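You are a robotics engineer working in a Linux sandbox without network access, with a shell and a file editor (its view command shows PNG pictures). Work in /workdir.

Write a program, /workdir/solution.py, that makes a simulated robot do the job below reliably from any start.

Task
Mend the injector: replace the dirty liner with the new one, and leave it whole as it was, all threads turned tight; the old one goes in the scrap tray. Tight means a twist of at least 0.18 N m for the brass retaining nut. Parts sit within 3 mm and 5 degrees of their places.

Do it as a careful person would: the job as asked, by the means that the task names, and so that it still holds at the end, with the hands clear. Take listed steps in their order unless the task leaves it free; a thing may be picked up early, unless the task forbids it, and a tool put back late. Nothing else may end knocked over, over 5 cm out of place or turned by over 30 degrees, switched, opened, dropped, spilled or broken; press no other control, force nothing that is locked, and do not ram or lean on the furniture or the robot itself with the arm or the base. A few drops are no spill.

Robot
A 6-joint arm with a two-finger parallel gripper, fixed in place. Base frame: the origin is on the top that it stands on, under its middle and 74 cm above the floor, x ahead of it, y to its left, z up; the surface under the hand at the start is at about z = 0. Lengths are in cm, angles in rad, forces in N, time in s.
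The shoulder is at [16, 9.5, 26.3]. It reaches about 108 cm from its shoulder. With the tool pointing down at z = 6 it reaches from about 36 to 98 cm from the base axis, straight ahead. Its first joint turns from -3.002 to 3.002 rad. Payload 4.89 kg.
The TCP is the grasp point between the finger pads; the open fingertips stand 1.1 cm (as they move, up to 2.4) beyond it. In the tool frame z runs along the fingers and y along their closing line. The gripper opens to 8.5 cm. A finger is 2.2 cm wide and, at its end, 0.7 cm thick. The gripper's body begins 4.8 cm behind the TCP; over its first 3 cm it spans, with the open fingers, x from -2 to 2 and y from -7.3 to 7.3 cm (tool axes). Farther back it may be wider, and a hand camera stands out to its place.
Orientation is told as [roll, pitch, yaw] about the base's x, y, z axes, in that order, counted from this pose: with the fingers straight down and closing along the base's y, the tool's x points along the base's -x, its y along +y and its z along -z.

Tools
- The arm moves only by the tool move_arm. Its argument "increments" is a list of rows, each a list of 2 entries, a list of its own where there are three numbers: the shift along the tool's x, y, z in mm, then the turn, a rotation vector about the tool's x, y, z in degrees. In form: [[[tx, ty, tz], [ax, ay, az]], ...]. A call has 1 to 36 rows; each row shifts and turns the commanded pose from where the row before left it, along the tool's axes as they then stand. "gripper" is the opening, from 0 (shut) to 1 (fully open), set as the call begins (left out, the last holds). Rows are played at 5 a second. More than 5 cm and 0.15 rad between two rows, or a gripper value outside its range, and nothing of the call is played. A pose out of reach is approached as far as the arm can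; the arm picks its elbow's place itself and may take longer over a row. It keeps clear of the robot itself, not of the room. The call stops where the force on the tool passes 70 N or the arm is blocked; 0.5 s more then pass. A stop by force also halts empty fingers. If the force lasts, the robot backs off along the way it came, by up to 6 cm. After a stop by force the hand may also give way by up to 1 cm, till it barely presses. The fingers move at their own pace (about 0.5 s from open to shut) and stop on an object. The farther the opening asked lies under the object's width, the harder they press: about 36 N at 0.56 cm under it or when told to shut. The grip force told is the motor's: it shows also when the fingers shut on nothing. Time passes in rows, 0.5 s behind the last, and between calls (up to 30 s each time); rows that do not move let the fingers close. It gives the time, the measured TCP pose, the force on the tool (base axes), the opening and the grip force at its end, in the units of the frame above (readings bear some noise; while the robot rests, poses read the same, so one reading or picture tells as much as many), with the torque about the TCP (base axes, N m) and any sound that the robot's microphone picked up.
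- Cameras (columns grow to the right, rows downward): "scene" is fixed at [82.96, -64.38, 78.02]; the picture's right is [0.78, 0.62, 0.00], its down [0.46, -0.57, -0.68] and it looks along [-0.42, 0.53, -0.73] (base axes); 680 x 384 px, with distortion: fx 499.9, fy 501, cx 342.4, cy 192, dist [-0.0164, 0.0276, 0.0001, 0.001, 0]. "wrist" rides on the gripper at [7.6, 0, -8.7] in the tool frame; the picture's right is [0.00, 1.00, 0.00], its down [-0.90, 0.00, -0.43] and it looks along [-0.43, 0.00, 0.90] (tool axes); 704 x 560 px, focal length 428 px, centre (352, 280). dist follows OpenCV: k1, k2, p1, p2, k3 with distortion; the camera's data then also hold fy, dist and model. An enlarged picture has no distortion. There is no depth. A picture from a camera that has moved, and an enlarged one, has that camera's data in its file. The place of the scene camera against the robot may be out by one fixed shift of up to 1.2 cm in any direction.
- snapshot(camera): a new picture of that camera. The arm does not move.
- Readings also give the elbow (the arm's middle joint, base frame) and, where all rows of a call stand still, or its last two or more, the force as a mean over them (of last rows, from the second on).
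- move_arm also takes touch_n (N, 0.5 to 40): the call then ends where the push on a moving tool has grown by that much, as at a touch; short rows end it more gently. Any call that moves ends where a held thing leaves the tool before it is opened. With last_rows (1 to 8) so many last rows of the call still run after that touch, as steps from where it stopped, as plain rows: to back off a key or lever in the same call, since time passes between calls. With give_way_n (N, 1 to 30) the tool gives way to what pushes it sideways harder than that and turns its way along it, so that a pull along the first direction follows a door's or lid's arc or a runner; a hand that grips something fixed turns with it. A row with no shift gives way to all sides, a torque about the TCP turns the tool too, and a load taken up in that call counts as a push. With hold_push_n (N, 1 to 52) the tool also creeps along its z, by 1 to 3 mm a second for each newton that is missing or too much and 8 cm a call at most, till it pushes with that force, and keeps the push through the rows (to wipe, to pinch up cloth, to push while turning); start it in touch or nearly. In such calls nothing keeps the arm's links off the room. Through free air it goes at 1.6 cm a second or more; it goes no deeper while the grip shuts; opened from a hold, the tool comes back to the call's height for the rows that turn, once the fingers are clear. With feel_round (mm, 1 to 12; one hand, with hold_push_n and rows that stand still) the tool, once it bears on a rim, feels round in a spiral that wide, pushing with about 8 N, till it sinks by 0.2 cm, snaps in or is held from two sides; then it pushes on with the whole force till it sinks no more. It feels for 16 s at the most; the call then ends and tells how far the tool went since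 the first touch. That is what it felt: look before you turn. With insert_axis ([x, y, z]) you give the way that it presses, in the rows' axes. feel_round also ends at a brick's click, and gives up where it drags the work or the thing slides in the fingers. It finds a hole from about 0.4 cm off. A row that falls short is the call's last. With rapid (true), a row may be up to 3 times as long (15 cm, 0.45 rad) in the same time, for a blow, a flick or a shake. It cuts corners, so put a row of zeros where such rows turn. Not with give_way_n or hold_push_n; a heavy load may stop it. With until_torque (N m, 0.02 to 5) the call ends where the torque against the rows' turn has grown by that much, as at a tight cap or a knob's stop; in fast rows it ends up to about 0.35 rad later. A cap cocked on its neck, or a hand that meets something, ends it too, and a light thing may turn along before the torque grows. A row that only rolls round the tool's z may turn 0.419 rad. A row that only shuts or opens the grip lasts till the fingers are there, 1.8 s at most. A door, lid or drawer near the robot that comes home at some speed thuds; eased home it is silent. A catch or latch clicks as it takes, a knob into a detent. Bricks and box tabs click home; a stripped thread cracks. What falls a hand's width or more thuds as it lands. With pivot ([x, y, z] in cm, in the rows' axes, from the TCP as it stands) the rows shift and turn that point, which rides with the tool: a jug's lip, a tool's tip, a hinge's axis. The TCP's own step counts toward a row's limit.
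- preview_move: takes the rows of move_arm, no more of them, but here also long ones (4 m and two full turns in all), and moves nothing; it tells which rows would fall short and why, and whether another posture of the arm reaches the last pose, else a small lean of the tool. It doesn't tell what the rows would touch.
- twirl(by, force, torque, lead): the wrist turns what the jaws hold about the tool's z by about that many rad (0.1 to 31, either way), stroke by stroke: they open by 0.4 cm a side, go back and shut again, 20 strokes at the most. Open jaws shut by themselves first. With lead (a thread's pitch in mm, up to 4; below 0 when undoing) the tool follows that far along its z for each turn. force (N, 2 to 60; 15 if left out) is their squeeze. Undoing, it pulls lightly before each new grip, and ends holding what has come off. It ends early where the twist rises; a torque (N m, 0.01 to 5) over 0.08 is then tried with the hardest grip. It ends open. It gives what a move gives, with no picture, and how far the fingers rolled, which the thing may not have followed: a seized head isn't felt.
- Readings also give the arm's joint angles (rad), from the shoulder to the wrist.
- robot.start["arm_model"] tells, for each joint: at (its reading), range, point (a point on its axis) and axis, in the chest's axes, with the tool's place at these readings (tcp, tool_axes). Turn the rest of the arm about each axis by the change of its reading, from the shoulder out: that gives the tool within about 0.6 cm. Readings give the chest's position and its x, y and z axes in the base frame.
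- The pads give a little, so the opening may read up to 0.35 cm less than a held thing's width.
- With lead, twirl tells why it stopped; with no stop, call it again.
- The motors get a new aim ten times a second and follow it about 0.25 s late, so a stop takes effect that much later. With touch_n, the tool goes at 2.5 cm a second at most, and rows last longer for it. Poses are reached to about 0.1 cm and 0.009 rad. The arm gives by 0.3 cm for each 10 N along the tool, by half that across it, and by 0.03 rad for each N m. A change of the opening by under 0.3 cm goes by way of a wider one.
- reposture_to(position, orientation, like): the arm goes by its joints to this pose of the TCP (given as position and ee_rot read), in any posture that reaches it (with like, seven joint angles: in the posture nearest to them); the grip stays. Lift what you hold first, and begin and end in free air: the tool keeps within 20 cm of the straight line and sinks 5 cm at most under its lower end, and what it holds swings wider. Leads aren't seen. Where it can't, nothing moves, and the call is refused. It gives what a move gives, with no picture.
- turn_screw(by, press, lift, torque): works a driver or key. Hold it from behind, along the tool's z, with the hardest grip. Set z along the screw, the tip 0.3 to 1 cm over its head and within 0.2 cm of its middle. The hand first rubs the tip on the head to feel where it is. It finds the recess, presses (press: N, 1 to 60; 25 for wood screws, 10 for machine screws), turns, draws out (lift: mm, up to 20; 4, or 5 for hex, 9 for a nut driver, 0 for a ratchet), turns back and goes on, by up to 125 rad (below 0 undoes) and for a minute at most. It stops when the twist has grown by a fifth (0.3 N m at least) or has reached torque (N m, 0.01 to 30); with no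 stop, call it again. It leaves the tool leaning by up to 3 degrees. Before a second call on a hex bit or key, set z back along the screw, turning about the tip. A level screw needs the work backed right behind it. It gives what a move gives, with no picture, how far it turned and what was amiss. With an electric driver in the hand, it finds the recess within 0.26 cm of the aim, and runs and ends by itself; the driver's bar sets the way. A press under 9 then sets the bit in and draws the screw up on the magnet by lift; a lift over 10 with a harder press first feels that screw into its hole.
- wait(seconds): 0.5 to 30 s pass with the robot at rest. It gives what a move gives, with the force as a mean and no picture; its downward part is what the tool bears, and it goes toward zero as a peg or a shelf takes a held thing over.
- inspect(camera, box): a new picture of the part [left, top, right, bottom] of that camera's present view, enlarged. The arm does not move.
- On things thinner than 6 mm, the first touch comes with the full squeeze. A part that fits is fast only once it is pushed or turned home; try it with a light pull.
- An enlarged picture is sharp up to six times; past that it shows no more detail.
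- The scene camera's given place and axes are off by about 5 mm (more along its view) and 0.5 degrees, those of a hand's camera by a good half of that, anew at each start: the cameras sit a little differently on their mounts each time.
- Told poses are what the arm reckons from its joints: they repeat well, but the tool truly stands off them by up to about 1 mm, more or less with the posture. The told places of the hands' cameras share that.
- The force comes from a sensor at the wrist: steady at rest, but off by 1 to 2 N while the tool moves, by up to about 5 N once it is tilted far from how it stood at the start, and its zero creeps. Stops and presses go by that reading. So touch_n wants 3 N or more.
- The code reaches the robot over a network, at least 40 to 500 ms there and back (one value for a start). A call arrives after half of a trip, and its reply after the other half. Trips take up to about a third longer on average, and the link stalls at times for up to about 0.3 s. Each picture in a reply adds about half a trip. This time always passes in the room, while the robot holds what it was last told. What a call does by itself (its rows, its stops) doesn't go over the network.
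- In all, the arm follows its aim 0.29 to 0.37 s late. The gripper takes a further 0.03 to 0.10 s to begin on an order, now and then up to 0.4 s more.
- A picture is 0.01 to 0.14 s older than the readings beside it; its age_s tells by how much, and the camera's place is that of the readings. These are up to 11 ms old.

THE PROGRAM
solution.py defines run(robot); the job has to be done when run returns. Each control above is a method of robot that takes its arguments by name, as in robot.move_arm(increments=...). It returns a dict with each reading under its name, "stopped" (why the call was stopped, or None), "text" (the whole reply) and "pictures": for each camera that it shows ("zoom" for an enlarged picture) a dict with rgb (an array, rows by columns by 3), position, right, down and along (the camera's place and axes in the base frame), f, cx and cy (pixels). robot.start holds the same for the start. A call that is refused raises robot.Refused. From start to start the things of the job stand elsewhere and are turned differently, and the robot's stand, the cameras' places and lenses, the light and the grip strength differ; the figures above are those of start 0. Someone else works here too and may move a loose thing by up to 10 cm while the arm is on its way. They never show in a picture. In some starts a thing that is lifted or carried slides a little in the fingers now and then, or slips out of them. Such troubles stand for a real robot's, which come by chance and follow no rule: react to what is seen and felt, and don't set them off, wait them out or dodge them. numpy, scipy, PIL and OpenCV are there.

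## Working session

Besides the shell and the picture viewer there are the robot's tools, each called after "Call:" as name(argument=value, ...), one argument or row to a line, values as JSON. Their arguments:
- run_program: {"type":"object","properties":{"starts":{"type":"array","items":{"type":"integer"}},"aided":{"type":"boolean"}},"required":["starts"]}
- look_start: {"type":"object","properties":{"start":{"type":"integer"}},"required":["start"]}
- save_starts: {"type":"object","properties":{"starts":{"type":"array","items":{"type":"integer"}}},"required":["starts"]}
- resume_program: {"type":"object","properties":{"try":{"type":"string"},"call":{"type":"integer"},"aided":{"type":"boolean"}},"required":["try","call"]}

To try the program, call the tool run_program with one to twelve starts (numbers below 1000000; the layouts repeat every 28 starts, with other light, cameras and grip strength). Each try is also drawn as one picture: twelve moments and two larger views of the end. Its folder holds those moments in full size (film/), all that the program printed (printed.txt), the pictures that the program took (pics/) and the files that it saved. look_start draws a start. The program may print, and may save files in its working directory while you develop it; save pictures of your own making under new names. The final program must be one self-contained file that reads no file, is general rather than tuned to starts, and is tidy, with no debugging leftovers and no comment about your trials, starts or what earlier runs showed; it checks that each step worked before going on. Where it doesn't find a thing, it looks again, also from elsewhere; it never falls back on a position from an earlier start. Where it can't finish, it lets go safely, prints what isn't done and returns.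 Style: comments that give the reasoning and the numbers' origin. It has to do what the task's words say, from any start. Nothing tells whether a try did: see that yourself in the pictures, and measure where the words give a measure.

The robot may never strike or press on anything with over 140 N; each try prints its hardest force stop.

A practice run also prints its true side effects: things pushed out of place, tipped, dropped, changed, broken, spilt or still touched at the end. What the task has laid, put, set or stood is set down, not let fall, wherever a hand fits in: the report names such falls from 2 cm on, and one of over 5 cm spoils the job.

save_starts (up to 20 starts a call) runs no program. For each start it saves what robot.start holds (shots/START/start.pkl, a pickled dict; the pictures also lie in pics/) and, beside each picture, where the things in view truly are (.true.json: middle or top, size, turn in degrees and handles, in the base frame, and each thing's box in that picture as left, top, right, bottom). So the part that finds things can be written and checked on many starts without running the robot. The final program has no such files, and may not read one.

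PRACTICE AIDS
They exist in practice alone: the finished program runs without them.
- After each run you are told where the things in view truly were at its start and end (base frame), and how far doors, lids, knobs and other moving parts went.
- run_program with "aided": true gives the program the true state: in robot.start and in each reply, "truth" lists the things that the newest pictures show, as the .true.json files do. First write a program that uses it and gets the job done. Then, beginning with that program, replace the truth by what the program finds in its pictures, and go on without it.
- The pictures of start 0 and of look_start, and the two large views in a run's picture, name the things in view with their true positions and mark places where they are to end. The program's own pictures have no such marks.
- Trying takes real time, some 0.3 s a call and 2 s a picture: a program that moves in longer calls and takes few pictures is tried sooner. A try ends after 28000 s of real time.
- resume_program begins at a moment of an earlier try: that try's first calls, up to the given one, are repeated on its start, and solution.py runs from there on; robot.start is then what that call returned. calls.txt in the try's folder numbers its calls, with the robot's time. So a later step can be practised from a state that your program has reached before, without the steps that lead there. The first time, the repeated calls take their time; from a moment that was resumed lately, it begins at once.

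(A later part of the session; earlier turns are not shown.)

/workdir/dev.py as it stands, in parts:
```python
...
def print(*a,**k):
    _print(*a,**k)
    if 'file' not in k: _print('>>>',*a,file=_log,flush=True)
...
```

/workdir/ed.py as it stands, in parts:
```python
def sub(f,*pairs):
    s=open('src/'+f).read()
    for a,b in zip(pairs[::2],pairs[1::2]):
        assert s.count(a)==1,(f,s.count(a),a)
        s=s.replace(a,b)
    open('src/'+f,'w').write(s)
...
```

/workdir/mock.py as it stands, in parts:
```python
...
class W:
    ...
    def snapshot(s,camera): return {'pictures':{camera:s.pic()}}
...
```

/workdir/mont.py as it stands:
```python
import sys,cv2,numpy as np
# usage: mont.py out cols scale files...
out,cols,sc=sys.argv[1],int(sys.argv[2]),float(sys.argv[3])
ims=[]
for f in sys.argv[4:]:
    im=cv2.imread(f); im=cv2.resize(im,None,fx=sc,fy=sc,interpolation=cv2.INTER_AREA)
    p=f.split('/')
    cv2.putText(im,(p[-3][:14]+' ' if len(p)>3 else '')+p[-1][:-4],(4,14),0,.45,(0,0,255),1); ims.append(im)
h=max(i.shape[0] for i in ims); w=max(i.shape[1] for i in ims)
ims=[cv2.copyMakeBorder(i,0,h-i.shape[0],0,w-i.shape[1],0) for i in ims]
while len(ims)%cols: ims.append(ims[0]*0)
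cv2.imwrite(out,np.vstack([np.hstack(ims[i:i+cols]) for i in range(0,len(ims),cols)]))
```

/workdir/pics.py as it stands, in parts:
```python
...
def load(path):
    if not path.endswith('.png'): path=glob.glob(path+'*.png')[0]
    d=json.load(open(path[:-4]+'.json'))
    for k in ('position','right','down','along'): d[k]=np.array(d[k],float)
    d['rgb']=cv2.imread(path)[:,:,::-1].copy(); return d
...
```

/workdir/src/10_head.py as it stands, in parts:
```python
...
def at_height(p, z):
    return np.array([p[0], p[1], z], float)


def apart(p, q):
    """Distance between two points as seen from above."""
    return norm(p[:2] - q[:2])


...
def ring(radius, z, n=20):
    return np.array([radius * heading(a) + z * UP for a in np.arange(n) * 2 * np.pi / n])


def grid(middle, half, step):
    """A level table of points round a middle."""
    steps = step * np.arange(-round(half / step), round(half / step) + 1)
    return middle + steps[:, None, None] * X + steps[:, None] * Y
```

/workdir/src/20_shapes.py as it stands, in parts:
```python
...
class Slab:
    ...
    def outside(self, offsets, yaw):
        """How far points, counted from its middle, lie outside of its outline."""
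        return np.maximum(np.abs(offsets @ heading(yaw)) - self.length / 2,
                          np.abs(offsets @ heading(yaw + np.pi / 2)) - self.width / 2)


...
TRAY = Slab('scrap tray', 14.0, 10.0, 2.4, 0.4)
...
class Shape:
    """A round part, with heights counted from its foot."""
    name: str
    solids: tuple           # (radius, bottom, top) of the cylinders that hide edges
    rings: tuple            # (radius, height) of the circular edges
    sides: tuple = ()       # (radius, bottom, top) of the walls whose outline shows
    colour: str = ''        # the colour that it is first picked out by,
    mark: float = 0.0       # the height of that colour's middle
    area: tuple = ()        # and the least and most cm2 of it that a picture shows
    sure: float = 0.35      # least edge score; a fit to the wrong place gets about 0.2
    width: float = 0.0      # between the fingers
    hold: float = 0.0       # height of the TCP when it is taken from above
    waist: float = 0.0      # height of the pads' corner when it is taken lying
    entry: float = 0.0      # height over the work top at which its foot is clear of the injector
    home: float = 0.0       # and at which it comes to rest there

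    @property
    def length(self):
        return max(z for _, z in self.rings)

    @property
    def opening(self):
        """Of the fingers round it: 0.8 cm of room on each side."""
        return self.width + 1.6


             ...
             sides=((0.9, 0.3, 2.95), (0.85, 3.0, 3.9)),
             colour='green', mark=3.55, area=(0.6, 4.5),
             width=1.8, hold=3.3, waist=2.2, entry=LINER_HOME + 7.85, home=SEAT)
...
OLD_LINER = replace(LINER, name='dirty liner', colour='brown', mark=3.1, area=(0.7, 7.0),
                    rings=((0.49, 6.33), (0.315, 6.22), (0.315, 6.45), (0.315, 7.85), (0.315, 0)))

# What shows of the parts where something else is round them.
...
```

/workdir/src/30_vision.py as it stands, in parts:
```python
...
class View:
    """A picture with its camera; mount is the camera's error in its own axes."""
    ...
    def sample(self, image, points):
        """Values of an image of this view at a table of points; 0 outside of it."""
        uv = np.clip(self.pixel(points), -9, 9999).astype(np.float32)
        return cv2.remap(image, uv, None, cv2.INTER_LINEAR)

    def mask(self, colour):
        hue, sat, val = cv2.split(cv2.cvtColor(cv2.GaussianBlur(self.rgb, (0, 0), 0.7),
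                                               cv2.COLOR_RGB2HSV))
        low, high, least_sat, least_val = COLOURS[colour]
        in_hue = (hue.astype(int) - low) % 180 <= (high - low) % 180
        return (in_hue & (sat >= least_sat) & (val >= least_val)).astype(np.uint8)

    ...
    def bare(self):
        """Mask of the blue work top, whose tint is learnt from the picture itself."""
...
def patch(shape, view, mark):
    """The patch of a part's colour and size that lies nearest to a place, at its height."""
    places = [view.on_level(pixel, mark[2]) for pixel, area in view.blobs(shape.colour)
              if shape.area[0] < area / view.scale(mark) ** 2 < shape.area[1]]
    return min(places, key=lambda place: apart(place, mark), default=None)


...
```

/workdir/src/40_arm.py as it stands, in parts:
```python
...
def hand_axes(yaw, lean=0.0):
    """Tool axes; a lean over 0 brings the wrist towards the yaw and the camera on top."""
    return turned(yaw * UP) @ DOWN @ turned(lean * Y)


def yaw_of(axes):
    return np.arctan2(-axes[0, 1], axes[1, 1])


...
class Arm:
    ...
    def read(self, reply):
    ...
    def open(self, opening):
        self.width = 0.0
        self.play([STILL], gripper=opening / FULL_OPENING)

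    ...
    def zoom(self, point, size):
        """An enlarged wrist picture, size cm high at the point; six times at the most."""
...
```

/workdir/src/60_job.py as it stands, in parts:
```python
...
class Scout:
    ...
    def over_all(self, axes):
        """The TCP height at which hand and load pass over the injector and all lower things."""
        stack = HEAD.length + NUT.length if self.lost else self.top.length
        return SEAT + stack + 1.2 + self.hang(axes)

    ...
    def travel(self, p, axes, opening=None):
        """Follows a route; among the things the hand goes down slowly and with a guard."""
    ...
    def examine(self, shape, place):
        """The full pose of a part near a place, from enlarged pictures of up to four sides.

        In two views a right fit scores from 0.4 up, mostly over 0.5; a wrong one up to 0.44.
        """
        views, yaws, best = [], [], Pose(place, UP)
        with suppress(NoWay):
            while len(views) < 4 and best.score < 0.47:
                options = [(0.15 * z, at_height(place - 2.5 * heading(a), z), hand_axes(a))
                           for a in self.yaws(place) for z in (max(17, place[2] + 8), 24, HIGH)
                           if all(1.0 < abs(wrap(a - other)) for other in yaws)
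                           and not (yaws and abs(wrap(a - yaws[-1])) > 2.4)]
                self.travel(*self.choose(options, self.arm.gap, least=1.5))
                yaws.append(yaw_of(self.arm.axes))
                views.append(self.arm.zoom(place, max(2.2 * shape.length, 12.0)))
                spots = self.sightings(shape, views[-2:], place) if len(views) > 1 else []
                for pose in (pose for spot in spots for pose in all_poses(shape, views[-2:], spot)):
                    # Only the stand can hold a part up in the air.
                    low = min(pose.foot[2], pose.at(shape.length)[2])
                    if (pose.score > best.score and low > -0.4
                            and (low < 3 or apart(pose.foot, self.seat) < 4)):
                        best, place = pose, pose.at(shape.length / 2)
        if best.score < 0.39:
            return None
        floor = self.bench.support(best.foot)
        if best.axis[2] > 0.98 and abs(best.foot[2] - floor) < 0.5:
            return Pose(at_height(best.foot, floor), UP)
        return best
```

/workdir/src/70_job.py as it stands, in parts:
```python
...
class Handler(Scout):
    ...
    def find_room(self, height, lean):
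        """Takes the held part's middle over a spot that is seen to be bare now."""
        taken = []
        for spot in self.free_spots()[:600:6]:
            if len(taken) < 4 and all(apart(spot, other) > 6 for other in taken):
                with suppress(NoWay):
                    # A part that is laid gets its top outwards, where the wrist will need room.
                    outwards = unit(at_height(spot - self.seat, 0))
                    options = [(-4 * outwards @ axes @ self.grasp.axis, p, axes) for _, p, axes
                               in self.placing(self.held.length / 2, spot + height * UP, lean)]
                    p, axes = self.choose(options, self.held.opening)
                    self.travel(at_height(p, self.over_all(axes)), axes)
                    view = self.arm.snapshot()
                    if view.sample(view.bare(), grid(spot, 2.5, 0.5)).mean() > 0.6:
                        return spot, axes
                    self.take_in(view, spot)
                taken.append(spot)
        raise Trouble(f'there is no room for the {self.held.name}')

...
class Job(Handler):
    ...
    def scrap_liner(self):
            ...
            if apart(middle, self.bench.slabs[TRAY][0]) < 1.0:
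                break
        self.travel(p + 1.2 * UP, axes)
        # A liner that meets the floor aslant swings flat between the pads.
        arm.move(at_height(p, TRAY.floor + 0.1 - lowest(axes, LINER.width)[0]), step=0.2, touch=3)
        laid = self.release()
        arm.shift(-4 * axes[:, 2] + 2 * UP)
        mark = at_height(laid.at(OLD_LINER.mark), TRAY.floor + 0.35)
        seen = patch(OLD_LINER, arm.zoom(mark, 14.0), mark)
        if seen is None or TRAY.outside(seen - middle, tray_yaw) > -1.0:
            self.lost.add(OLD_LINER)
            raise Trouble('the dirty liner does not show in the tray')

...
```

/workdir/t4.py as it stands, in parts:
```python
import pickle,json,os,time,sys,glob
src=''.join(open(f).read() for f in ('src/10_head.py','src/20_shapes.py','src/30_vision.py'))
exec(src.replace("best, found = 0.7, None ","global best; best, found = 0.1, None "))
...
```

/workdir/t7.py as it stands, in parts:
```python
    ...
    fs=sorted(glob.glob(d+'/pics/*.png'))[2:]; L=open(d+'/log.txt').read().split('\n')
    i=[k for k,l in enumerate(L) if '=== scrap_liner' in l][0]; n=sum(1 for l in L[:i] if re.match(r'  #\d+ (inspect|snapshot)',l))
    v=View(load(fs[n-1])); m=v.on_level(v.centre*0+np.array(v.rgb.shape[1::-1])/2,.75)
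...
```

```bash
cd /workdir && sed -n '223,336p' runs/018_start8/log.txt > runs/018_start8/part.txt; python3 - <<'E'
import re
L=open('/workdir/runs/018_start8/log.txt').read().split('\n')
for i in list(range(222,232))+list(range(278,290))+list(range(319,336)):
    l=L[i]; l=re.sub(r"\['stopped in row (\d+): (.{0,40}).*",r'STOP\1 \2',l); l=re.sub(r' +',' ',l).replace(', ',' ').replace("'",''); l=re.sub(r'TRUE new liner[^T]*','',l)
    if 'inspect' not in l: print(l[:200])
E
cat > ex.py <<'E'
# list examine pictures of a run
import sys,glob,re,numpy as np
def pairs(d,key='examine'):
    fs=sorted(glob.glob(d+'/pics/*.png'))[2:]; n=-1; mount=None
    for l in open(d+'/log.txt'):
        if re.match(r'  #\d+ (inspect|snapshot)',l): n+=1
        m=re.match(r'calibrate -> None mount \[(.*?)\]',l)
        if m: mount=np.array(m[1].split(),float)
        if l.startswith(key) or l.startswith('any_pose'): yield fs[n-1:n+1],mount,l.strip()
if __name__=='__main__':
    for d in sys.argv[1:]:
        for f,m,l in pairs(d): print(*f)
E
python3 mont.py my/m.jpg 4 0.55 $(python3 ex.py runs/018_start8 | sed -n '1p;4p;5p;6p') 
```

```text
examine -> Pose([ 46.4 -32.83 2.5 ],[-0.75 0.66 -0.07],0.41) TRUE septum head [45.1 -31.6 2.4] tilt 95 yaw 48.0
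 #188 t282.6 n1 d[ 0. 0. -12.1] r[0. 0. 0.] {} p[47.46 -32.15 18.17] rot[-0.005 -0.004 2.907] F[-0.1 -0.1 -0.2] Tz-0.01 gap2.19 gf0.1 j6 2.456 
 #189 t284.9 n8 d[-44. -37.7 -7. ] r[ 7. 23. -35.] {} p[42.77 -28.51 18.24] rot[0.003 0.398 -2.751] F[-0.1 -0.9 -1.0] Tz0.0 gap2.19 gf0.0 j6 1.581 
 #190 t291.2 n4 d[-53.1 0. 125.5] r[0. 0. 0.] {touch_n: 10.0 gripper: 0.0} p[42.74 -28.45 4.62] rot[0.004 0.396 -2.751] F[0.1 -0.3 -0.1] Tz-0.01 gap0.0 gf24.4 j6 1.581 
 #191 t294.2 n11 d[-0. 43. 0.] r[-0. 0. 0.] {touch_n: 4} p[44.4 -32.43 4.55] rot[0.004 0.396 -2.751] F[0.0 0.0 -0.2] Tz-0.03 gap0.0 gf24.3 j6 1.581 
 #192 t296.2 n1 d[ 11.7 -3. -27.6] r[0. 0. 0.] {touch_n: 10.0} p[44.25 -32.09 7.54] rot[0.004 0.396 -2.751] F[-0.2 -0.3 -0.3] Tz-0.04 gap0.0 gf24.6 j6 1.581 
nudge -> None 
 #195 t297.8 n3 d[ 41.4 0. -98. ] r[0. 0. 0.] {} p[44.25 -32.13 18.21] rot[0.004 0.396 -2.751] F[-0.7 -0.4 -0.7] Tz-0.03 gap0.0 gf23.9 j6 1.581 
 #196 t299.6 n5 d[ 27.6 -19.7 6.6] r[ 2. -23. -12.] {} p[45.95 -29.07 18.21] rot[-0.002 -0.002 -2.543] F[0.3 -0.7 0.5] Tz0.01 gap0.0 gf24.6 j6 1.641 
 #197 t300.8 n1 d[ 0. 0. 12.2] r[0. 0. 0.] {touch_n: 10.0} p[45.88 -29.09 17.02] rot[0.0 -0.002 -2.54] F[0.2 0.0 0.2] Tz0.0 gap0.0 gf23.8 j6 1.635 
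 #252 t368.9 n1 d[ 0. 0. -11.8] r[0. 0. 0.] {} p[39.95 -41.93 18.18] rot[-0.002 0.0 3.142] F[-0.2 -0.3 0.2] Tz-0.01 gap0.0 gf24.0 j6 2.0 
 #253 t373.5 n19 d[ -9.5 -20.7 0.1] r[ -15. -14. -120.] {} p[37.22 -41.56 18.16] rot[-0.001 -0.249 -1.038] F[-0.1 -0.3 0.2] Tz0.0 gap0.0 gf24.3 j6 -0.164 
 #254 t378.8 n3 d[ 28.4 0. 111.2] r[0. 0. 0.] {touch_n: 10.0 gripper: 0.4} p[37.2 -41.55 6.71] rot[0.0 -0.251 -1.038] F[-0.1 0.3 0.2] Tz0.0 gap3.4 gf0.1 j6 -0.164 
 #255 t381.2 n8 d[ 9.9 0. 38.8] r[0. 0. 0.] {touch_n: 6} p[37.2 -41.57 2.74] rot[0.0 -0.251 -1.038] F[-0.5 0.2 0.8] Tz0.01 gap3.4 gf0.1 j6 -0.164 
 #256 t382.2 n1 d[ 0.5 -0.8 -0.1] r[0. 0. 0.] {} p[37.1 -41.5 2.76] rot[0.0 -0.251 -1.038] F[0.0 -0.4 0.2] Tz0.0 gap3.4 gf0.2 j6 -0.166 
 #257 t383.2 n1 d[-0.3 -0.4 0.1] r[0. 0. 0.] {} p[37.06 -41.59 2.74] rot[0.0 -0.251 -1.038] F[0.0 0.0 0.5] Tz-0.02 gap3.4 gf0.1 j6 -0.168 
 #258 t384.6 n2 d[0. 0. 0.] r[0. 0. 0.] {gripper: 0.0} p[37.05 -41.59 2.74] rot[0.0 -0.249 -1.038] F[0.02 0.04 0.25] Tz-0.01 gap1.81 gf29.9 j6 -0.168 
grip -> None septum head grasp [-1.955 0. 2.222] [ 0.986 0. -0.165]
 fit septum head Pose([ 38.36 -43.79 0.93],[-0.51 0.86 -0.05],0.37) guess [ 38.29 -43.69 1.07] TRUE septum head [37.4 -42.1 1.0] tilt 95 yaw -81.0
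see_grasp septum head [-2.032 0.014 2.388] [ 0.981 -0. -0.193] 0.37
 #260 t386.4 n3 d[ -3.7 0. -14.5] r[0. 0. 0.] {touch_n: 7} p[37.03 -41.58 4.17] rot[0.0 -0.249 -1.038] F[-0.2 -0.3 -0.5] Tz-0.01 gap1.81 gf30.2 j6 -0.168 
examine -> Pose([ 42.23 -37.87 1.01],[-0.8 -0.59 -0.08],0.42) TRUE septum head [40.8 -38.9 1.0] tilt 95 yaw -28.0
 #292 t441.8 n1 d[ 0. 0. -11.3] r[0. 0. 0.] {} p[43.22 -38.41 18.12] rot[-0.003 0.0 -2.902] F[0.3 0.7 -0.1] Tz-0.02 gap3.4 gf0.0 j6 1.848 
 #293 t449.4 n34 d[ -1.5 -19.5 -5.4] r[ -73. -43. -184.] {} p[39.89 -39.62 18.15] rot[-0.002 -0.752 0.635] F[-0.3 -0.4 -1.0] Tz-0.07 gap3.4 gf0.1 j6 -2.206 
 #294 t454.8 n3 d[78.5 0. 84.3] r[0. 0. 0.] {touch_n: 10.0 gripper: 0.4} p[39.87 -39.59 6.66] rot[0.0 -0.752 0.633] F[-0.5 -0.1 -1.2] Tz-0.08 gap3.4 gf0.0 j6 -2.206 
 #295 t457.1 n8 d[27.3 0. 29.3] r[0. 0. 0.] {touch_n: 6} p[39.9 -39.56 2.6] rot[0.0 -0.752 0.633] F[-0.8 -0.1 -1.0] Tz-0.1 gap3.4 gf0.2 j6 -2.204 
 #296 t458.1 n1 d[ 1. -0.2 -0.9] r[-0. -0. -0.] {} p[39.82 -39.64 2.59] rot[0.0 -0.752 0.633] F[-0.1 -0.6 -1.5] Tz-0.03 gap3.4 gf0.1 j6 -2.206 
 #297 t459.1 n1 d[ 0.4 -0. -0.4] r[0. 0. 0.] {} p[39.77 -39.72 2.58] rot[0.0 -0.752 0.633] F[-0.2 -0.4 -1.2] Tz-0.04 gap3.4 gf0.1 j6 -2.208 
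 #298 t460.5 n2 d[0. 0. 0.] r[0. 0. 0.] {gripper: 0.0} p[39.78 -39.73 2.59] rot[0.011 -0.75 0.627] F[-0.42 -0.45 -0.73] Tz-0.12 gap1.76 gf29.7 j6 -2.203 
grip -> None septum head grasp [-1.167 0. 3.253] [ 0.782 0. -0.623]
 fit septum head Pose([ 42.31 -37.94 1.07],[-0.8 -0.59 -0.06],0.40) guess [ 42.25 -37.9 1.01] TRUE septum head [40.8 -38.9 1.0] tilt 95 yaw -31.0
see_grasp septum head [-1.227 -0.07 3.226] [ 0.772 -0. -0.636] 0.4
 #300 t463.0 n4 d[-10.2 0. -11. ] r[0. 0. 0.] {touch_n: 7} p[39.71 -39.82 4.3] rot[0.009 -0.751 0.628] F[-1.1 -1.5 6.0] Tz-0.06 gap0.0 gf20.0 j6 -2.204 STOP4 the force on the tool changed by as much
 #301 t464.2 n2 d[0. 0. 0.] r[0. 0. 0.] {} p[39.71 -39.82 4.3] rot[0.009 -0.751 0.628] F[-1.16 -1.67 6.21] Tz-0.04 gap0.0 gf19.9 j6 -2.204 
>>> While putting the head back: the part slipped from the fingers.
 #302 t466.2 n1 d[0. 0. 0.] r[0. 0. 0.] {gripper: 0.4} p[39.71 -39.81 4.32] rot[0.011 -0.75 0.627] F[-0.3 -0.55 -1.49] Tz-0.07 gap3.4 gf0.0 j6 -2.204 
 #303 t472.5 n4 d[ -93.8 0.9 -100.4] r[0. 0. 0.] {touch_n: 10.0} p[39.76 -39.62 17.84] rot[0.01 -0.749 0.627] F[-0.4 -0.3 -1.4] Tz-0.09 gap3.4 gf0.1 j6 -2.203 
```

View /workdir/my/m.jpg

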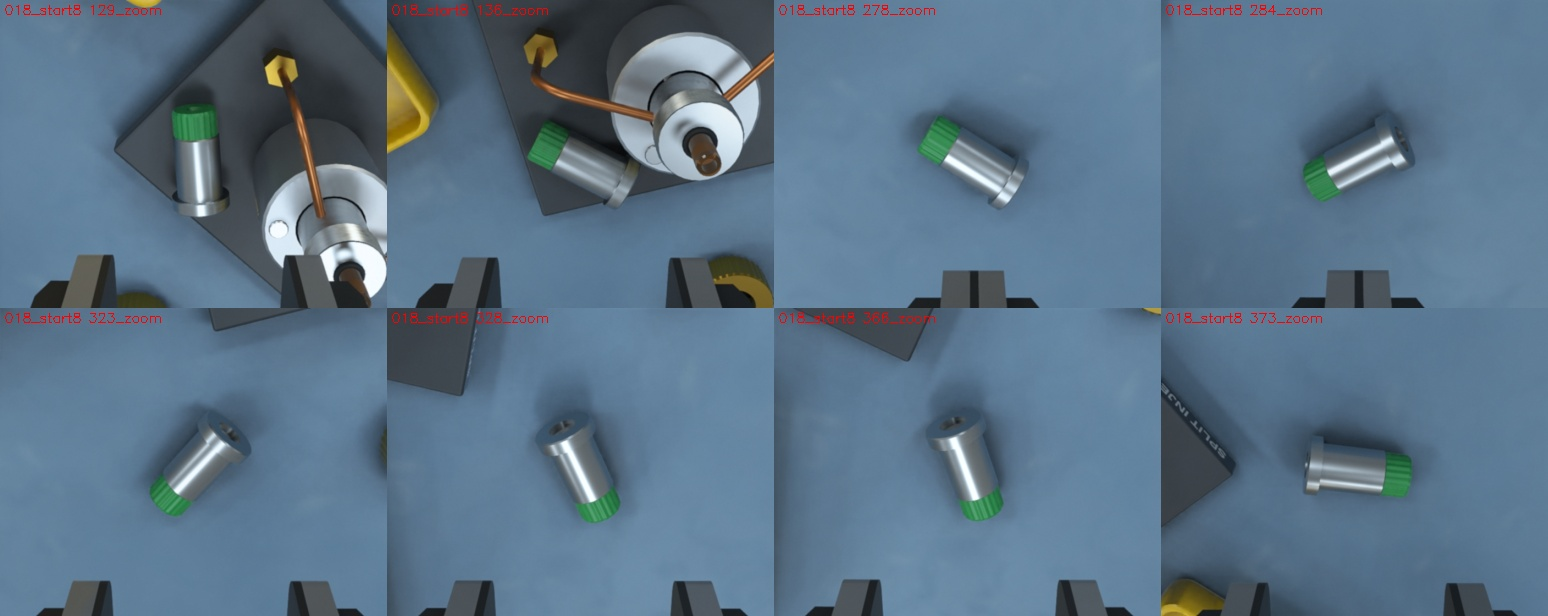

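```bash
cd /workdir && python3 - <<'E'
from ed import *
sub('20_shapes.py',
"""    sure: float = 0.35      # least edge score; a fit to the wrong place gets about 0.2
""","""    sure: float = 0.35      # least edge score; a fit to the wrong place gets about 0.2
    sure_fallen: float = 0.38   # the same where the best of all poses is taken
""",
"colour='green', mark=3.55, area=(0.6, 4.5),","colour='green', mark=3.55, area=(0.6, 4.5), sure_fallen=0.34,",
"""                    rings=((0.49, 6.33), (0.315, 6.22), (0.315, 6.45), (0.315, 7.85), (0.315, 0)))
""","""                    rings=((0.49, 6.33), (0.315, 6.22), (0.315, 6.45), (0.315, 7.85), (0.315, 0)),
                    sure_fallen=0.45)
""")
sub('60_job.py',"if best.score < 0.39:","if best.score < shape.sure_fallen:")
sub('70_job.py','''                    self.travel(at_height(p, self.over_all(axes)), axes)
                    view = self.arm.snapshot()
                    if view.sample(view.bare(), grid(spot, 2.5, 0.5)).mean() > 0.6:
                        return spot, axes
''','''                    upright = hand_axes(yaw_of(axes))   # or the fingers would hide the spot
                    self.travel(at_height(spot, self.over_all(upright)), upright)
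                    view = self.arm.snapshot()
                    if view.sample(view.bare(), grid(spot, 2.5, 0.5)).mean() > 0.6:
                        self.travel(at_height(p, self.over_all(axes)), axes)
                        return spot, axes
''',
'''        seen = patch(OLD_LINER, arm.zoom(mark, 14.0), mark)
        if seen is None or TRAY.outside(seen - middle, tray_yaw) > -1.0:
''','''        view = arm.zoom(mark, 14.0)
        seen = patch(OLD_LINER, view, mark)
        if (seen is None or TRAY.outside(seen - middle, tray_yaw) > -1.0
                or view.sample(view.mask('yellow'), seen + ring(1.0, 0)[None]).mean() < 0.5):
''')
E
python3 - <<'E'
# check the yellow test on earlier pictures
from dat import *
from ex import pairs
from pics import load
import re
r=[]
for d in sorted(glob.glob('runs/015_*')+glob.glob('runs/018_*')):
    for f,m,l in pairs(d,'=== scrap_liner'):
        if not l.startswith('==='): continue
        t=re.findall(r'scrap tray TRUE scrap tray (\[.*?\])',open(d+'/log.txt').read())[-1]
        v=View(load(f[1]),m); mk=at_height(np.array(eval(t)),.75); s=patch(OLD_LINER,v,mk)
        r.append((round(apart(s,mk),1),round(float(v.sample(v.mask('yellow'),s+ring(1.,0)[None]).mean()),2)) if s is not None else None)
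print(r)
E
```

```text
[(0.5, 0.8), (0.4, 0.8), (1.7, 0.8), (1.2, 0.9), (0.3, 0.8), (0.9, 0.8), (0.9, 0.8), (0.6, 0.85), (0.7, 0.8), (0.1, 0.8), (0.8, 0.8), (1.3, 0.8), (0.6, 0.8), (0.6, 0.8), (0.7, 0.9), (0.1, 0.8), (3.6, 0.8), (0.7, 0.9), (0.2, 0.85), (0.7, 0.8)]
```

```bash
cd /workdir && ls && cat build.sh && wc -l src/* && cat src/10_head.py src/20_shapes.py
```

```text
build.sh
collect.py
dat.py
dev.py
drop.py
e1.py
e2.py
e3.py
e4.py
e5.py
e6.py
ed.py
ev.py
ex.py
mdbg.py
mock.py
mont.py
my
ov.py
ov2.py
pics
pics.py
plan.py
rep.sh
runs
sh.py
shots
slides.py
solution.py
src
src_v1
src_v2
start0
steps.py
t1.py
t2.py
t3.py
t4.py
t5.py
t6.py
t7.py
t8.py
t9.py
tw.py
xlib.py
cd /workdir; cat src/[0-9]*.py > solution.py; [ "$1" = final ] || cat dev.py $@ >> solution.py; python3 -c "import ast;ast.parse(open('solution.py').read())"; date
   78 src/10_head.py
  114 src/20_shapes.py
  287 src/30_vision.py
  177 src/40_arm.py
  113 src/50_bench.py
  303 src/60_job.py
  536 src/70_job.py
 1608 total
"""Replace the liner of the injector.

The leaflet builds the injector up as liner, septum head (with its green cap),
brass nut.  So the nut is undone and parked, the head is parked with the cap left
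tight on it, the dirty liner is laid in the scrap tray, and the new liner, the head
and the nut go back in that order.  Every part is looked for anew before it is
gripped or fitted, since loose things may be moved or slip from the fingers.

Lengths are in cm and angles in rad.  Sizes were measured in enlarged pictures.
"""
from contextlib import suppress
from dataclasses import dataclass, replace
from itertools import product

import cv2
import numpy as np
from scipy.optimize import least_squares
from scipy.spatial import KDTree
from scipy.spatial.transform import Rotation

X, Y, UP = np.eye(3)


class Trouble(Exception):
    """A step went wrong in a way that a new look and another try may mend."""


class Slipped(Trouble):
    """The held part has left the fingers."""


class NoWay(Trouble):
    """No pose of the hand for the purpose is both clear and in reach."""


def unit(v):
    return v / np.linalg.norm(v, axis=-1, keepdims=True)


def norm(v):
    return float(np.linalg.norm(v))


def wrap(angle):
    return (angle + np.pi) % (2 * np.pi) - np.pi


def turned(rotvec):
    return Rotation.from_rotvec(rotvec).as_matrix()


def heading(yaw):
    return np.array([np.cos(yaw), np.sin(yaw), 0.0])


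def at_height(p, z):
    return np.array([p[0], p[1], z], float)


def apart(p, q):
    """Distance between two points as seen from above."""
    return norm(p[:2] - q[:2])


def distance(cloud, p):
    return np.linalg.norm(cloud - p, axis=1).min(initial=np.inf)


def ring(radius, z, n=20):
    return np.array([radius * heading(a) + z * UP for a in np.arange(n) * 2 * np.pi / n])


def grid(middle, half, step):
    """A level table of points round a middle."""
    steps = step * np.arange(-round(half / step), round(half / step) + 1)
    return middle + steps[:, None, None] * X + steps[:, None] * Y


# ------------------------------------------------------------------ the parts

# Heights over the work top.
COLLAR, TUBES = 5.7, 7.3                # the stand's steel collar and copper tubes
SOCKET = 4.4                            # the post in which the new liner stands
SEAT = 8.8                              # the injector's top face, on which the head sits
NUT_TIGHT, NUT_FREE = 8.3, 8.9          # the nut's foot when tight, and on top of its thread
LINER_HOME, LINER_SPARE = 2.6, 1.0      # a liner's foot in the injector, and on its board
PITCH = 0.2                             # of the nut's thread


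@dataclass(frozen=True)
class Slab:
    """A flat, oblong thing on the work top."""
    name: str
    length: float
    width: float
    height: float
    floor: float            # height at which things rest on it

    def outside(self, offsets, yaw):
        """How far points, counted from its middle, lie outside of its outline."""
        return np.maximum(np.abs(offsets @ heading(yaw)) - self.length / 2,
                          np.abs(offsets @ heading(yaw + np.pi / 2)) - self.width / 2)


STAND = Slab('stand', 13.0, 10.0, 1.2, 1.2)
BOARD = Slab('liner board', 11.0, 8.0, 1.0, 1.0)
TRAY = Slab('scrap tray', 14.0, 10.0, 2.4, 0.4)
FITTINGS = np.array([[4.4, 2.55, 0.0], [-4.4, 2.55, 0.0]])     # the tubes' feet on the stand


@dataclass(frozen=True)
class Shape:
    """A round part, with heights counted from its foot."""
    name: str
    solids: tuple           # (radius, bottom, top) of the cylinders that hide edges
    rings: tuple            # (radius, height) of the circular edges
    sides: tuple = ()       # (radius, bottom, top) of the walls whose outline shows
    colour: str = ''        # the colour that it is first picked out by,
    mark: float = 0.0       # the height of that colour's middle
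    area: tuple = ()        # and the least and most cm2 of it that a picture shows
    sure: float = 0.35      # least edge score; a fit to the wrong place gets about 0.2
    sure_fallen: float = 0.38   # the same where the best of all poses is taken
    width: float = 0.0      # between the fingers
    hold: float = 0.0       # height of the TCP when it is taken from above
    waist: float = 0.0      # height of the pads' corner when it is taken lying
    entry: float = 0.0      # height over the work top at which its foot is clear of the injector
    home: float = 0.0       # and at which it comes to rest there

    @property
    def length(self):
        return max(z for _, z in self.rings)

    @property
    def opening(self):
        """Of the fingers round it: 0.8 cm of room on each side."""
        return self.width + 1.6


# The holds keep the fingertips 0.25 cm above the nut's foot, well above the head's
# flange and just above the liner's O-ring, so each can be seated before it is let go.
NUT = Shape('brass nut', solids=((1.7, 0, 1.6),),
            rings=((1.7, 1.6), (0.94, 1.6), (1.76, 0.06), (1.22, 0)),
            sides=((1.78, 0.1, 1.5),),
            colour='brass', mark=0.8, area=(3.0, 16.0), sure=0.45,
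            width=3.55, hold=2.5, waist=1.65, entry=SEAT + 4.0, home=NUT_FREE)
HEAD = Shape('septum head', solids=((1.15, 0, 0.3), (0.9, 0.3, 2.95), (0.77, 2.95, 4.0)),
             rings=((0.295, 4.0), (0.78, 4.0), (0.84, 3.0), (1.16, 0.3), (1.16, 0)),
             sides=((0.9, 0.3, 2.95), (0.85, 3.0, 3.9)),
             colour='green', mark=3.55, area=(0.6, 4.5), sure_fallen=0.34,
             width=1.8, hold=3.3, waist=2.2, entry=LINER_HOME + 7.85, home=SEAT)
# A glass tube with an O-ring 6.33 cm up and a band from 6.85 to 7.25 cm.
LINER = Shape('new liner', solids=((0.315, 0, 7.85), (0.46, 6.27, 6.4)),
              rings=((0.49, 6.33), (0.315, 6.45), (0.315, 6.85), (0.315, 7.25),
                     (0.315, 7.85), (0.2, 7.85), (0.315, 0)),
              sides=((0.315, 0, 7.85),),
              colour='red', mark=7.05, area=(0.02, 0.6), sure=0.3,
              width=0.63, hold=8.98, waist=7.3, entry=SEAT, home=LINER_HOME)
# The dirty one shows no band, and its O-ring splits the brown patch in two.
OLD_LINER = replace(LINER, name='dirty liner', colour='brown', mark=3.1, area=(0.7, 7.0),
                    rings=((0.49, 6.33), (0.315, 6.22), (0.315, 6.45), (0.315, 7.85), (0.315, 0)),
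                    sure_fallen=0.45)

# What shows of the parts where something else is round them.
CAP = replace(HEAD, rings=HEAD.rings[:3], sides=((0.9, 1.5, 2.95), (0.85, 3.0, 3.9)))
NUT_ON = replace(NUT, solids=NUT.solids + ((0.9, 1.6, 4.5),))
SPARE = replace(LINER, rings=LINER.rings[:-1], sides=((0.315, 3.6, 7.85),))
# The injector's top face, whose height counts as the foot: empty, and with a liner in it.
BORE = Shape('injector', solids=(), rings=((0.36, -0.1), (0.46, 0), (1.17, 0)))
LINED = Shape('injector', solids=((0.315, 0, 1.65), (0.46, 0.07, 0.2)),
              rings=((1.17, 0), (0.49, 0.13), (0.315, 0.25), (0.315, 0.65), (0.315, 1.05),
                     (0.315, 1.65), (0.2, 1.65)),
              sides=((0.315, 0.25, 1.65),), sure=0.3)
NEWLY_LINED = replace(LINED, colour=LINER.colour, mark=0.85, area=LINER.area)
STILL_LINED = replace(LINED, colour=OLD_LINER.colour, mark=0.95, area=(0.15, 1.5))


@dataclass
class Pose:
    foot: np.ndarray
    axis: np.ndarray
    score: float = 0.0

    def at(self, height):
        return self.foot + height * self.axis

    def seen_from(self, p, axes):
        return Pose(axes.T @ (self.foot - p), axes.T @ self.axis, self.score)

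    def carried_by(self, p, axes):
        return Pose(p + axes @ self.foot, axes @ self.axis)
```

```bash
cd /workdir && cat src/30_vision.py
```

```text
# --------------------------------------------------------------------- seeing

# OpenCV hue (0 to 180) from and to, least saturation, least brightness.
COLOURS = {'green': (55, 82, 80, 35), 'brass': (17, 34, 60, 35), 'red': (168, 6, 70, 40),
           'yellow': (17, 34, 120, 70), 'brown': (2, 17, 45, 18)}


class View:
    """A picture with its camera; mount is the camera's error in its own axes."""

    def __init__(self, raw, mount=np.zeros(6)):
        self.rgb = np.ascontiguousarray(raw['rgb'])
        self.f = np.array([raw['f'], raw.get('fy', raw['f'])])
        self.centre = np.array([raw['cx'], raw['cy']])
        self.told = (np.array(raw['position'], float),
                     np.column_stack([raw['right'], raw['down'], raw['along']]))
        self.remount(mount)
        self.tensors = {}

    def remount(self, mount):
        eye, axes = self.told
        self.eye, self.axes = eye + axes @ mount[:3], axes @ turned(mount[3:])

    def pixel(self, points):
        q = (points - self.eye) @ self.axes
        return self.centre + self.f * q[..., :2] / np.maximum(q[..., 2:], 1e-3)

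    def ray(self, pixel):
        return unit(self.axes @ np.append((pixel - self.centre) / self.f, 1))

    def on_level(self, pixel, z):
        ray = self.ray(pixel)
        return self.eye + ray * (z - self.eye[2]) / ray[2]

    def scale(self, point):
        """Pixels per cm at a point."""
        return self.f[0] / max((point - self.eye) @ self.axes[:, 2], 1.0)

    def shows(self, points):
        uv = self.pixel(points)
        return np.all((uv > 1) & (uv < np.array(self.rgb.shape[1::-1]) - 2), axis=-1)

    def sample(self, image, points):
        """Values of an image of this view at a table of points; 0 outside of it."""
        uv = np.clip(self.pixel(points), -9, 9999).astype(np.float32)
        return cv2.remap(image, uv, None, cv2.INTER_LINEAR)

    def mask(self, colour):
        hue, sat, val = cv2.split(cv2.cvtColor(cv2.GaussianBlur(self.rgb, (0, 0), 0.7),
                                               cv2.COLOR_RGB2HSV))
        low, high, least_sat, least_val = COLOURS[colour]
        in_hue = (hue.astype(int) - low) % 180 <= (high - low) % 180
        return (in_hue & (sat >= least_sat) & (val >= least_val)).astype(np.uint8)

    def blobs(self, colour):
        """Middle pixel and area of each patch of a colour, the largest first."""
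        _, _, stats, middles = cv2.connectedComponentsWithStats(self.mask(colour))
        found = zip(middles[1:], stats[1:, cv2.CC_STAT_AREA])
        return sorted((blob for blob in found if blob[1] >= 3), key=lambda blob: -blob[1])

    def bare(self):
        """Mask of the blue work top, whose tint is learnt from the picture itself."""
        logs = np.log(cv2.GaussianBlur(self.rgb, (0, 0), 1.2).astype(np.float32) + 4)
        red, green, blue = cv2.split(logs)
        blueness, greenness = blue - red, green - (red + blue) / 2
        likely = (blueness > 0.2) & (np.abs(greenness) < 0.15) & (blue > np.log(70))
        if likely.mean() < 0.03:
            return np.zeros_like(red)
        return ((np.abs(blueness / np.median(blueness[likely]) - 1.15) < 0.45)
                & (np.abs(greenness - np.median(greenness[likely])) < 0.07)
                & (green > np.median(green[likely]) - 0.7)).astype(np.float32)

    def tensor(self, blur):
        """Colour structure tensor, scaled so that a step edge gives its contrast squared."""
        blur = max(round(blur * 2) / 2, 1.0)
        if blur not in self.tensors:
            lab = cv2.cvtColor(self.rgb.astype(np.float32) / 255, cv2.COLOR_RGB2Lab)
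            lab = cv2.GaussianBlur(lab, (0, 0), blur) * (2.5 * blur / 8)
            gx, gy = cv2.Sobel(lab, -1, 1, 0), cv2.Sobel(lab, -1, 0, 1)
            self.tensors[blur] = np.dstack([(gx * gx).sum(2), 2 * (gx * gy).sum(2),
                                            (gy * gy).sum(2)])
        return self.tensors[blur]


def outline(shape, pose, view):
    """Points and tangents of the part's edges that the view can show."""
    towards = view.eye - pose.foot
    height = towards @ pose.axis
    out = towards - height * pose.axis + 1e-6
    frame = np.array([unit(out), np.cross(pose.axis, unit(out)), pose.axis])
    points, tangents = [], []
    for r, z in shape.rings:
        a = np.linspace(0, 2 * np.pi, int(20 + 20 * r), endpoint=False)
        points.append(np.column_stack([r * np.cos(a), r * np.sin(a), 0 * a + z]))
        tangents.append(np.column_stack([-np.sin(a), np.cos(a), 0 * a]))
    for r, bottom, top in shape.sides:
        z = np.arange(bottom + 0.1, top, 0.25)
        a = np.arccos(min(r / norm(out), 1.0))
        for side in (a, -a) if a > 0 else ():
            points.append(r * heading(side) + z[:, None] * UP)
            tangents.append(np.tile(UP, (len(z), 1)))
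    points, tangents = np.vstack(points), np.vstack(tangents)
    sight = np.array([norm(out), 0, height]) - points
    nearest = -(points * sight)[:, :2].sum(1) / (sight[:, :2] ** 2).sum(1)
    seen = view.shows(pose.foot + points @ frame)
    for r, bottom, top in shape.solids:
        # A solid, shrunk a little to spare its own edges, hides what lies behind it.
        ends = (np.array([[bottom + 0.02], [top - 0.02]]) - points[:, 2]) / (sight[:, 2] + 1e-9)
        first, last = np.clip(np.sort(ends, axis=0), 0, 1)
        closest = points + np.clip(nearest, first, last)[:, None] * sight
        seen &= (first >= last) | (np.hypot(closest[:, 0], closest[:, 1]) > r - 0.02)
    return pose.foot + points[seen] @ frame, tangents[seen] @ frame


def edge_scores(shape, pose, views, pivot, moves, blur):
    """How well the edges show (0 to 1) after each small move [shift, turn about pivot]."""
    total = np.zeros(len(moves))
    for view in views:
        points, tangents = outline(shape, pose, view)
        if len(points) < 20:
            continue
        along = unit(view.pixel(points + 0.01 * tangents) - view.pixel(points) + 1e-9)
        across = np.column_stack([along[:, 1] ** 2, -along.prod(1), along[:, 0] ** 2])
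        moved = points + moves[:, None, :3] + np.cross(moves[:, None, 3:], points - pivot)
        tensor = view.sample(view.tensor(blur * view.scale(pivot)), moved)
        contrast = np.sqrt(np.maximum((tensor * across).sum(2), 0))
        # Saturating at about 10 Lab units keeps one strong false edge from winning.
        total += (contrast / (contrast + 10)).mean(1)
    return total / len(views)


def fit(shape, views, guess, freedom, pivot=None, seeds=4):
    """The pose near guess whose edges match the views best.

    Each row of freedom is a move [shift, turn about pivot] of one standard deviation.
    The best of many random poses are refined on ever less blurred edges, each round
    drawing from the spread of the best tenth of the round before.
    """
    rng = np.random.default_rng(0)
    freedom = np.array(freedom, float)
    pivot = guess.at(shape.mark) if pivot is None else pivot

    def placed(draw):
        move = draw @ freedom
        turn = turned(move[3:])
        return Pose(pivot + move[:3] + turn @ (guess.foot - pivot), turn @ guess.axis)

    def rated(draws, middle, blur):
        scores = edge_scores(shape, placed(middle), views, pivot + (middle @ freedom)[:3],
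                             (draws - middle) @ freedom, blur)
        return scores - 0.002 * (draws ** 2).sum(1)    # a tie goes to the guess

    n = len(freedom)
    draws = rng.normal(size=(500 * n, n))
    draws = draws[np.argsort(-rated(draws, np.zeros(n), 0.05))]
    results = []
    while len(results) < seeds and len(draws):
        middle, spread = draws[0], 0.3 ** 2 * np.eye(n)
        draws = draws[np.linalg.norm(draws - middle, axis=1) > 0.6]
        for blur in (0.04, 0.03, 0.03, 0.015, 0.015, 0.015, 0.015):
            batch = rng.multivariate_normal(middle, spread, 60 * n)
            best = batch[np.argsort(-rated(batch, middle, blur))[:6 * n]]
            spread = 1.5 * (best - middle).T @ (best - middle) / len(best) + 1e-6 * np.eye(n)
            middle = best.mean(0)
        results.append(placed(middle))
        results[-1].score = rated(middle[None], middle, 0.015)[0]
    return max(results, key=lambda pose: pose.score)


def shifts(size, *directions):
    return [np.append(size * d, np.zeros(3)) for d in directions]


def turns(size, *axes):
    return [np.append(np.zeros(3), size * a) for a in axes]


def crossing(view_a, pixel_a, view_b, pixel_b):
    """Where two lines of sight come closest, and how far apart they are there."""
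    a, b = view_a.ray(pixel_a), view_b.ray(pixel_b)
    s, t = np.linalg.lstsq(np.column_stack([a, -b]), view_b.eye - view_a.eye, rcond=None)[0]
    p, q = view_a.eye + s * a, view_b.eye + t * b
    return (p + q) / 2, norm(p - q)


def spot_injector(view):
    """The whole injector: a green cap over a ring of brass (on the leaflet that is under 0.3)."""
    brass = view.mask('brass').astype(np.float32)
    for pixel, area in view.blobs('green'):
        cap = at_height(view.on_level(pixel, SEAT + HEAD.mark), 0)
        around = cap + np.array([ring(1.5, 9.2), ring(1.5, 9.9)])
        if (0.8 < area / view.scale(cap + 12 * UP) ** 2 < 5
                and view.sample(brass, around).mean() > 0.45):
            return at_height(cap, SEAT)
    return None


def spot_slab(view, slab, near, least):
    """Middle and yaw of a slab: its colour just inside the outline, bare top just outside.

    A slab in full view scores about 0.9; one grey slab taken for the other, up to 0.73.
    """
    cells = grid(at_height(near, 0.7 * slab.height), 39.0, 0.3)
    bare, yellow = view.bare(), view.mask('yellow').astype(np.float32)
    inside, around = (1 - bare) * (1 - yellow), bare
    if slab is TRAY:    # the fingers may hide a third of it; wooden floor scores under 0.5
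        inside, around, least = yellow, (1 - yellow + bare) / 2, least - 0.2
    inside, around = view.sample(inside, cells), view.sample(around, cells)
    best, found = least, None
    for yaw in np.radians(np.arange(0, 180, 5)):
        out = slab.outside(grid(0 * X, 9.6, 0.3), yaw)
        inner, outer = np.abs(out + 0.6) < 0.4, np.abs(out - 0.85) < 0.4
        score = (cv2.filter2D(inside, -1, inner / inner.sum(), borderType=cv2.BORDER_CONSTANT)
                 * cv2.filter2D(around, -1, outer / outer.sum(), borderType=cv2.BORDER_CONSTANT))
        if score.max() > best:
            best, found = score.max(), (at_height(cells.reshape(-1, 3)[score.argmax()], 0), yaw)
    if found and slab is STAND:
        # The brass fittings tell which way round it stands.
        middle, yaw = found
        brass = view.mask('brass').astype(np.float32)
        sides = [view.sample(brass, middle + (FITTINGS @ turned(-a * UP))[:, None] + ring(0.4, 1.9))
                 for a in (yaw, yaw + np.pi)]
        found = middle, yaw + np.pi * (sides[1].sum() > sides[0].sum())
    return found


def candidates(shape, view_a, view_b):
    """Places where patches of a part's colour and size in two views are the same thing."""
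    places = []
    patches_b = view_b.blobs(shape.colour)[:40]
    for pixel_a, area_a in view_a.blobs(shape.colour)[:40]:
        for pixel_b, area_b in patches_b:
            place, miss = crossing(view_a, pixel_a, view_b, pixel_b)
            sizes = area_a / view_a.scale(place) ** 2, area_b / view_b.scale(place) ** 2
            if (miss < 0.7 and -1.0 < place[2] < 16
                    and all(shape.area[0] < size < shape.area[1] for size in sizes)):
                places.append(place)
    return places


def patch(shape, view, mark):
    """The patch of a part's colour and size that lies nearest to a place, at its height."""
    places = [view.on_level(pixel, mark[2]) for pixel, area in view.blobs(shape.colour)
              if shape.area[0] < area / view.scale(mark) ** 2 < shape.area[1]]
    return min(places, key=lambda place: apart(place, mark), default=None)


def standing(shape, view, foot):
    """The pose of an upright part whose height is known, if the view shows it near there."""
    if shape.colour:
        mark = patch(shape, view, foot + shape.mark * UP)
        if mark is None:
            return None
        foot = mark - shape.mark * UP
    pose = fit(shape, [view], Pose(foot, UP), shifts(0.25, X, Y))
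    return pose if pose.score > shape.sure else None


def mounting(views, marks, error):
    """The camera's mounting error, the cap's foot and the worst miss, from views of the cap.

    The misses are weighed by what is to be expected: the given error for a sighting,
    3 mm and 0.3 degrees for the mounting, and 0.7 mm for the cap's height.
    """
    pixels = [view.pixel(mark) for view, mark in zip(views, marks)]

    def misses(values):
        mark, sights = values[6:], []
        for view, pixel in zip(views, pixels):
            view.remount(values[:6])
            sights.append((view.pixel(mark) - pixel) / view.scale(mark))
        return np.concatenate([np.ravel(sights) / error, values[:3] / 0.3, values[3:6] / 0.005,
                               [(mark[2] - SEAT - CAP.mark) / 0.07]])

    best = least_squares(misses, np.append(np.zeros(6), marks[-1])).x
    return best[:6], at_height(best[6:], SEAT), np.abs(misses(best)).max()


def all_poses(shape, views, mark):
    """Fits of a part as standing, leaning, lying and upside down, in every direction."""
    for tilt in np.radians([0, 35, 65, 90, 115, 145, 180]):
        for way in ring(1.0, 0, 1 + int(15.5 * np.sin(tilt))):
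            axis, side = np.cos(tilt) * UP + np.sin(tilt) * way, np.cross(UP, way)
            across = side, np.cross(axis, side)
            freedom = shifts(0.3, axis) + shifts(0.15, *across) + turns(0.1, *across)
            yield fit(shape, views, Pose(mark - shape.mark * axis, axis), freedom, seeds=1)
```

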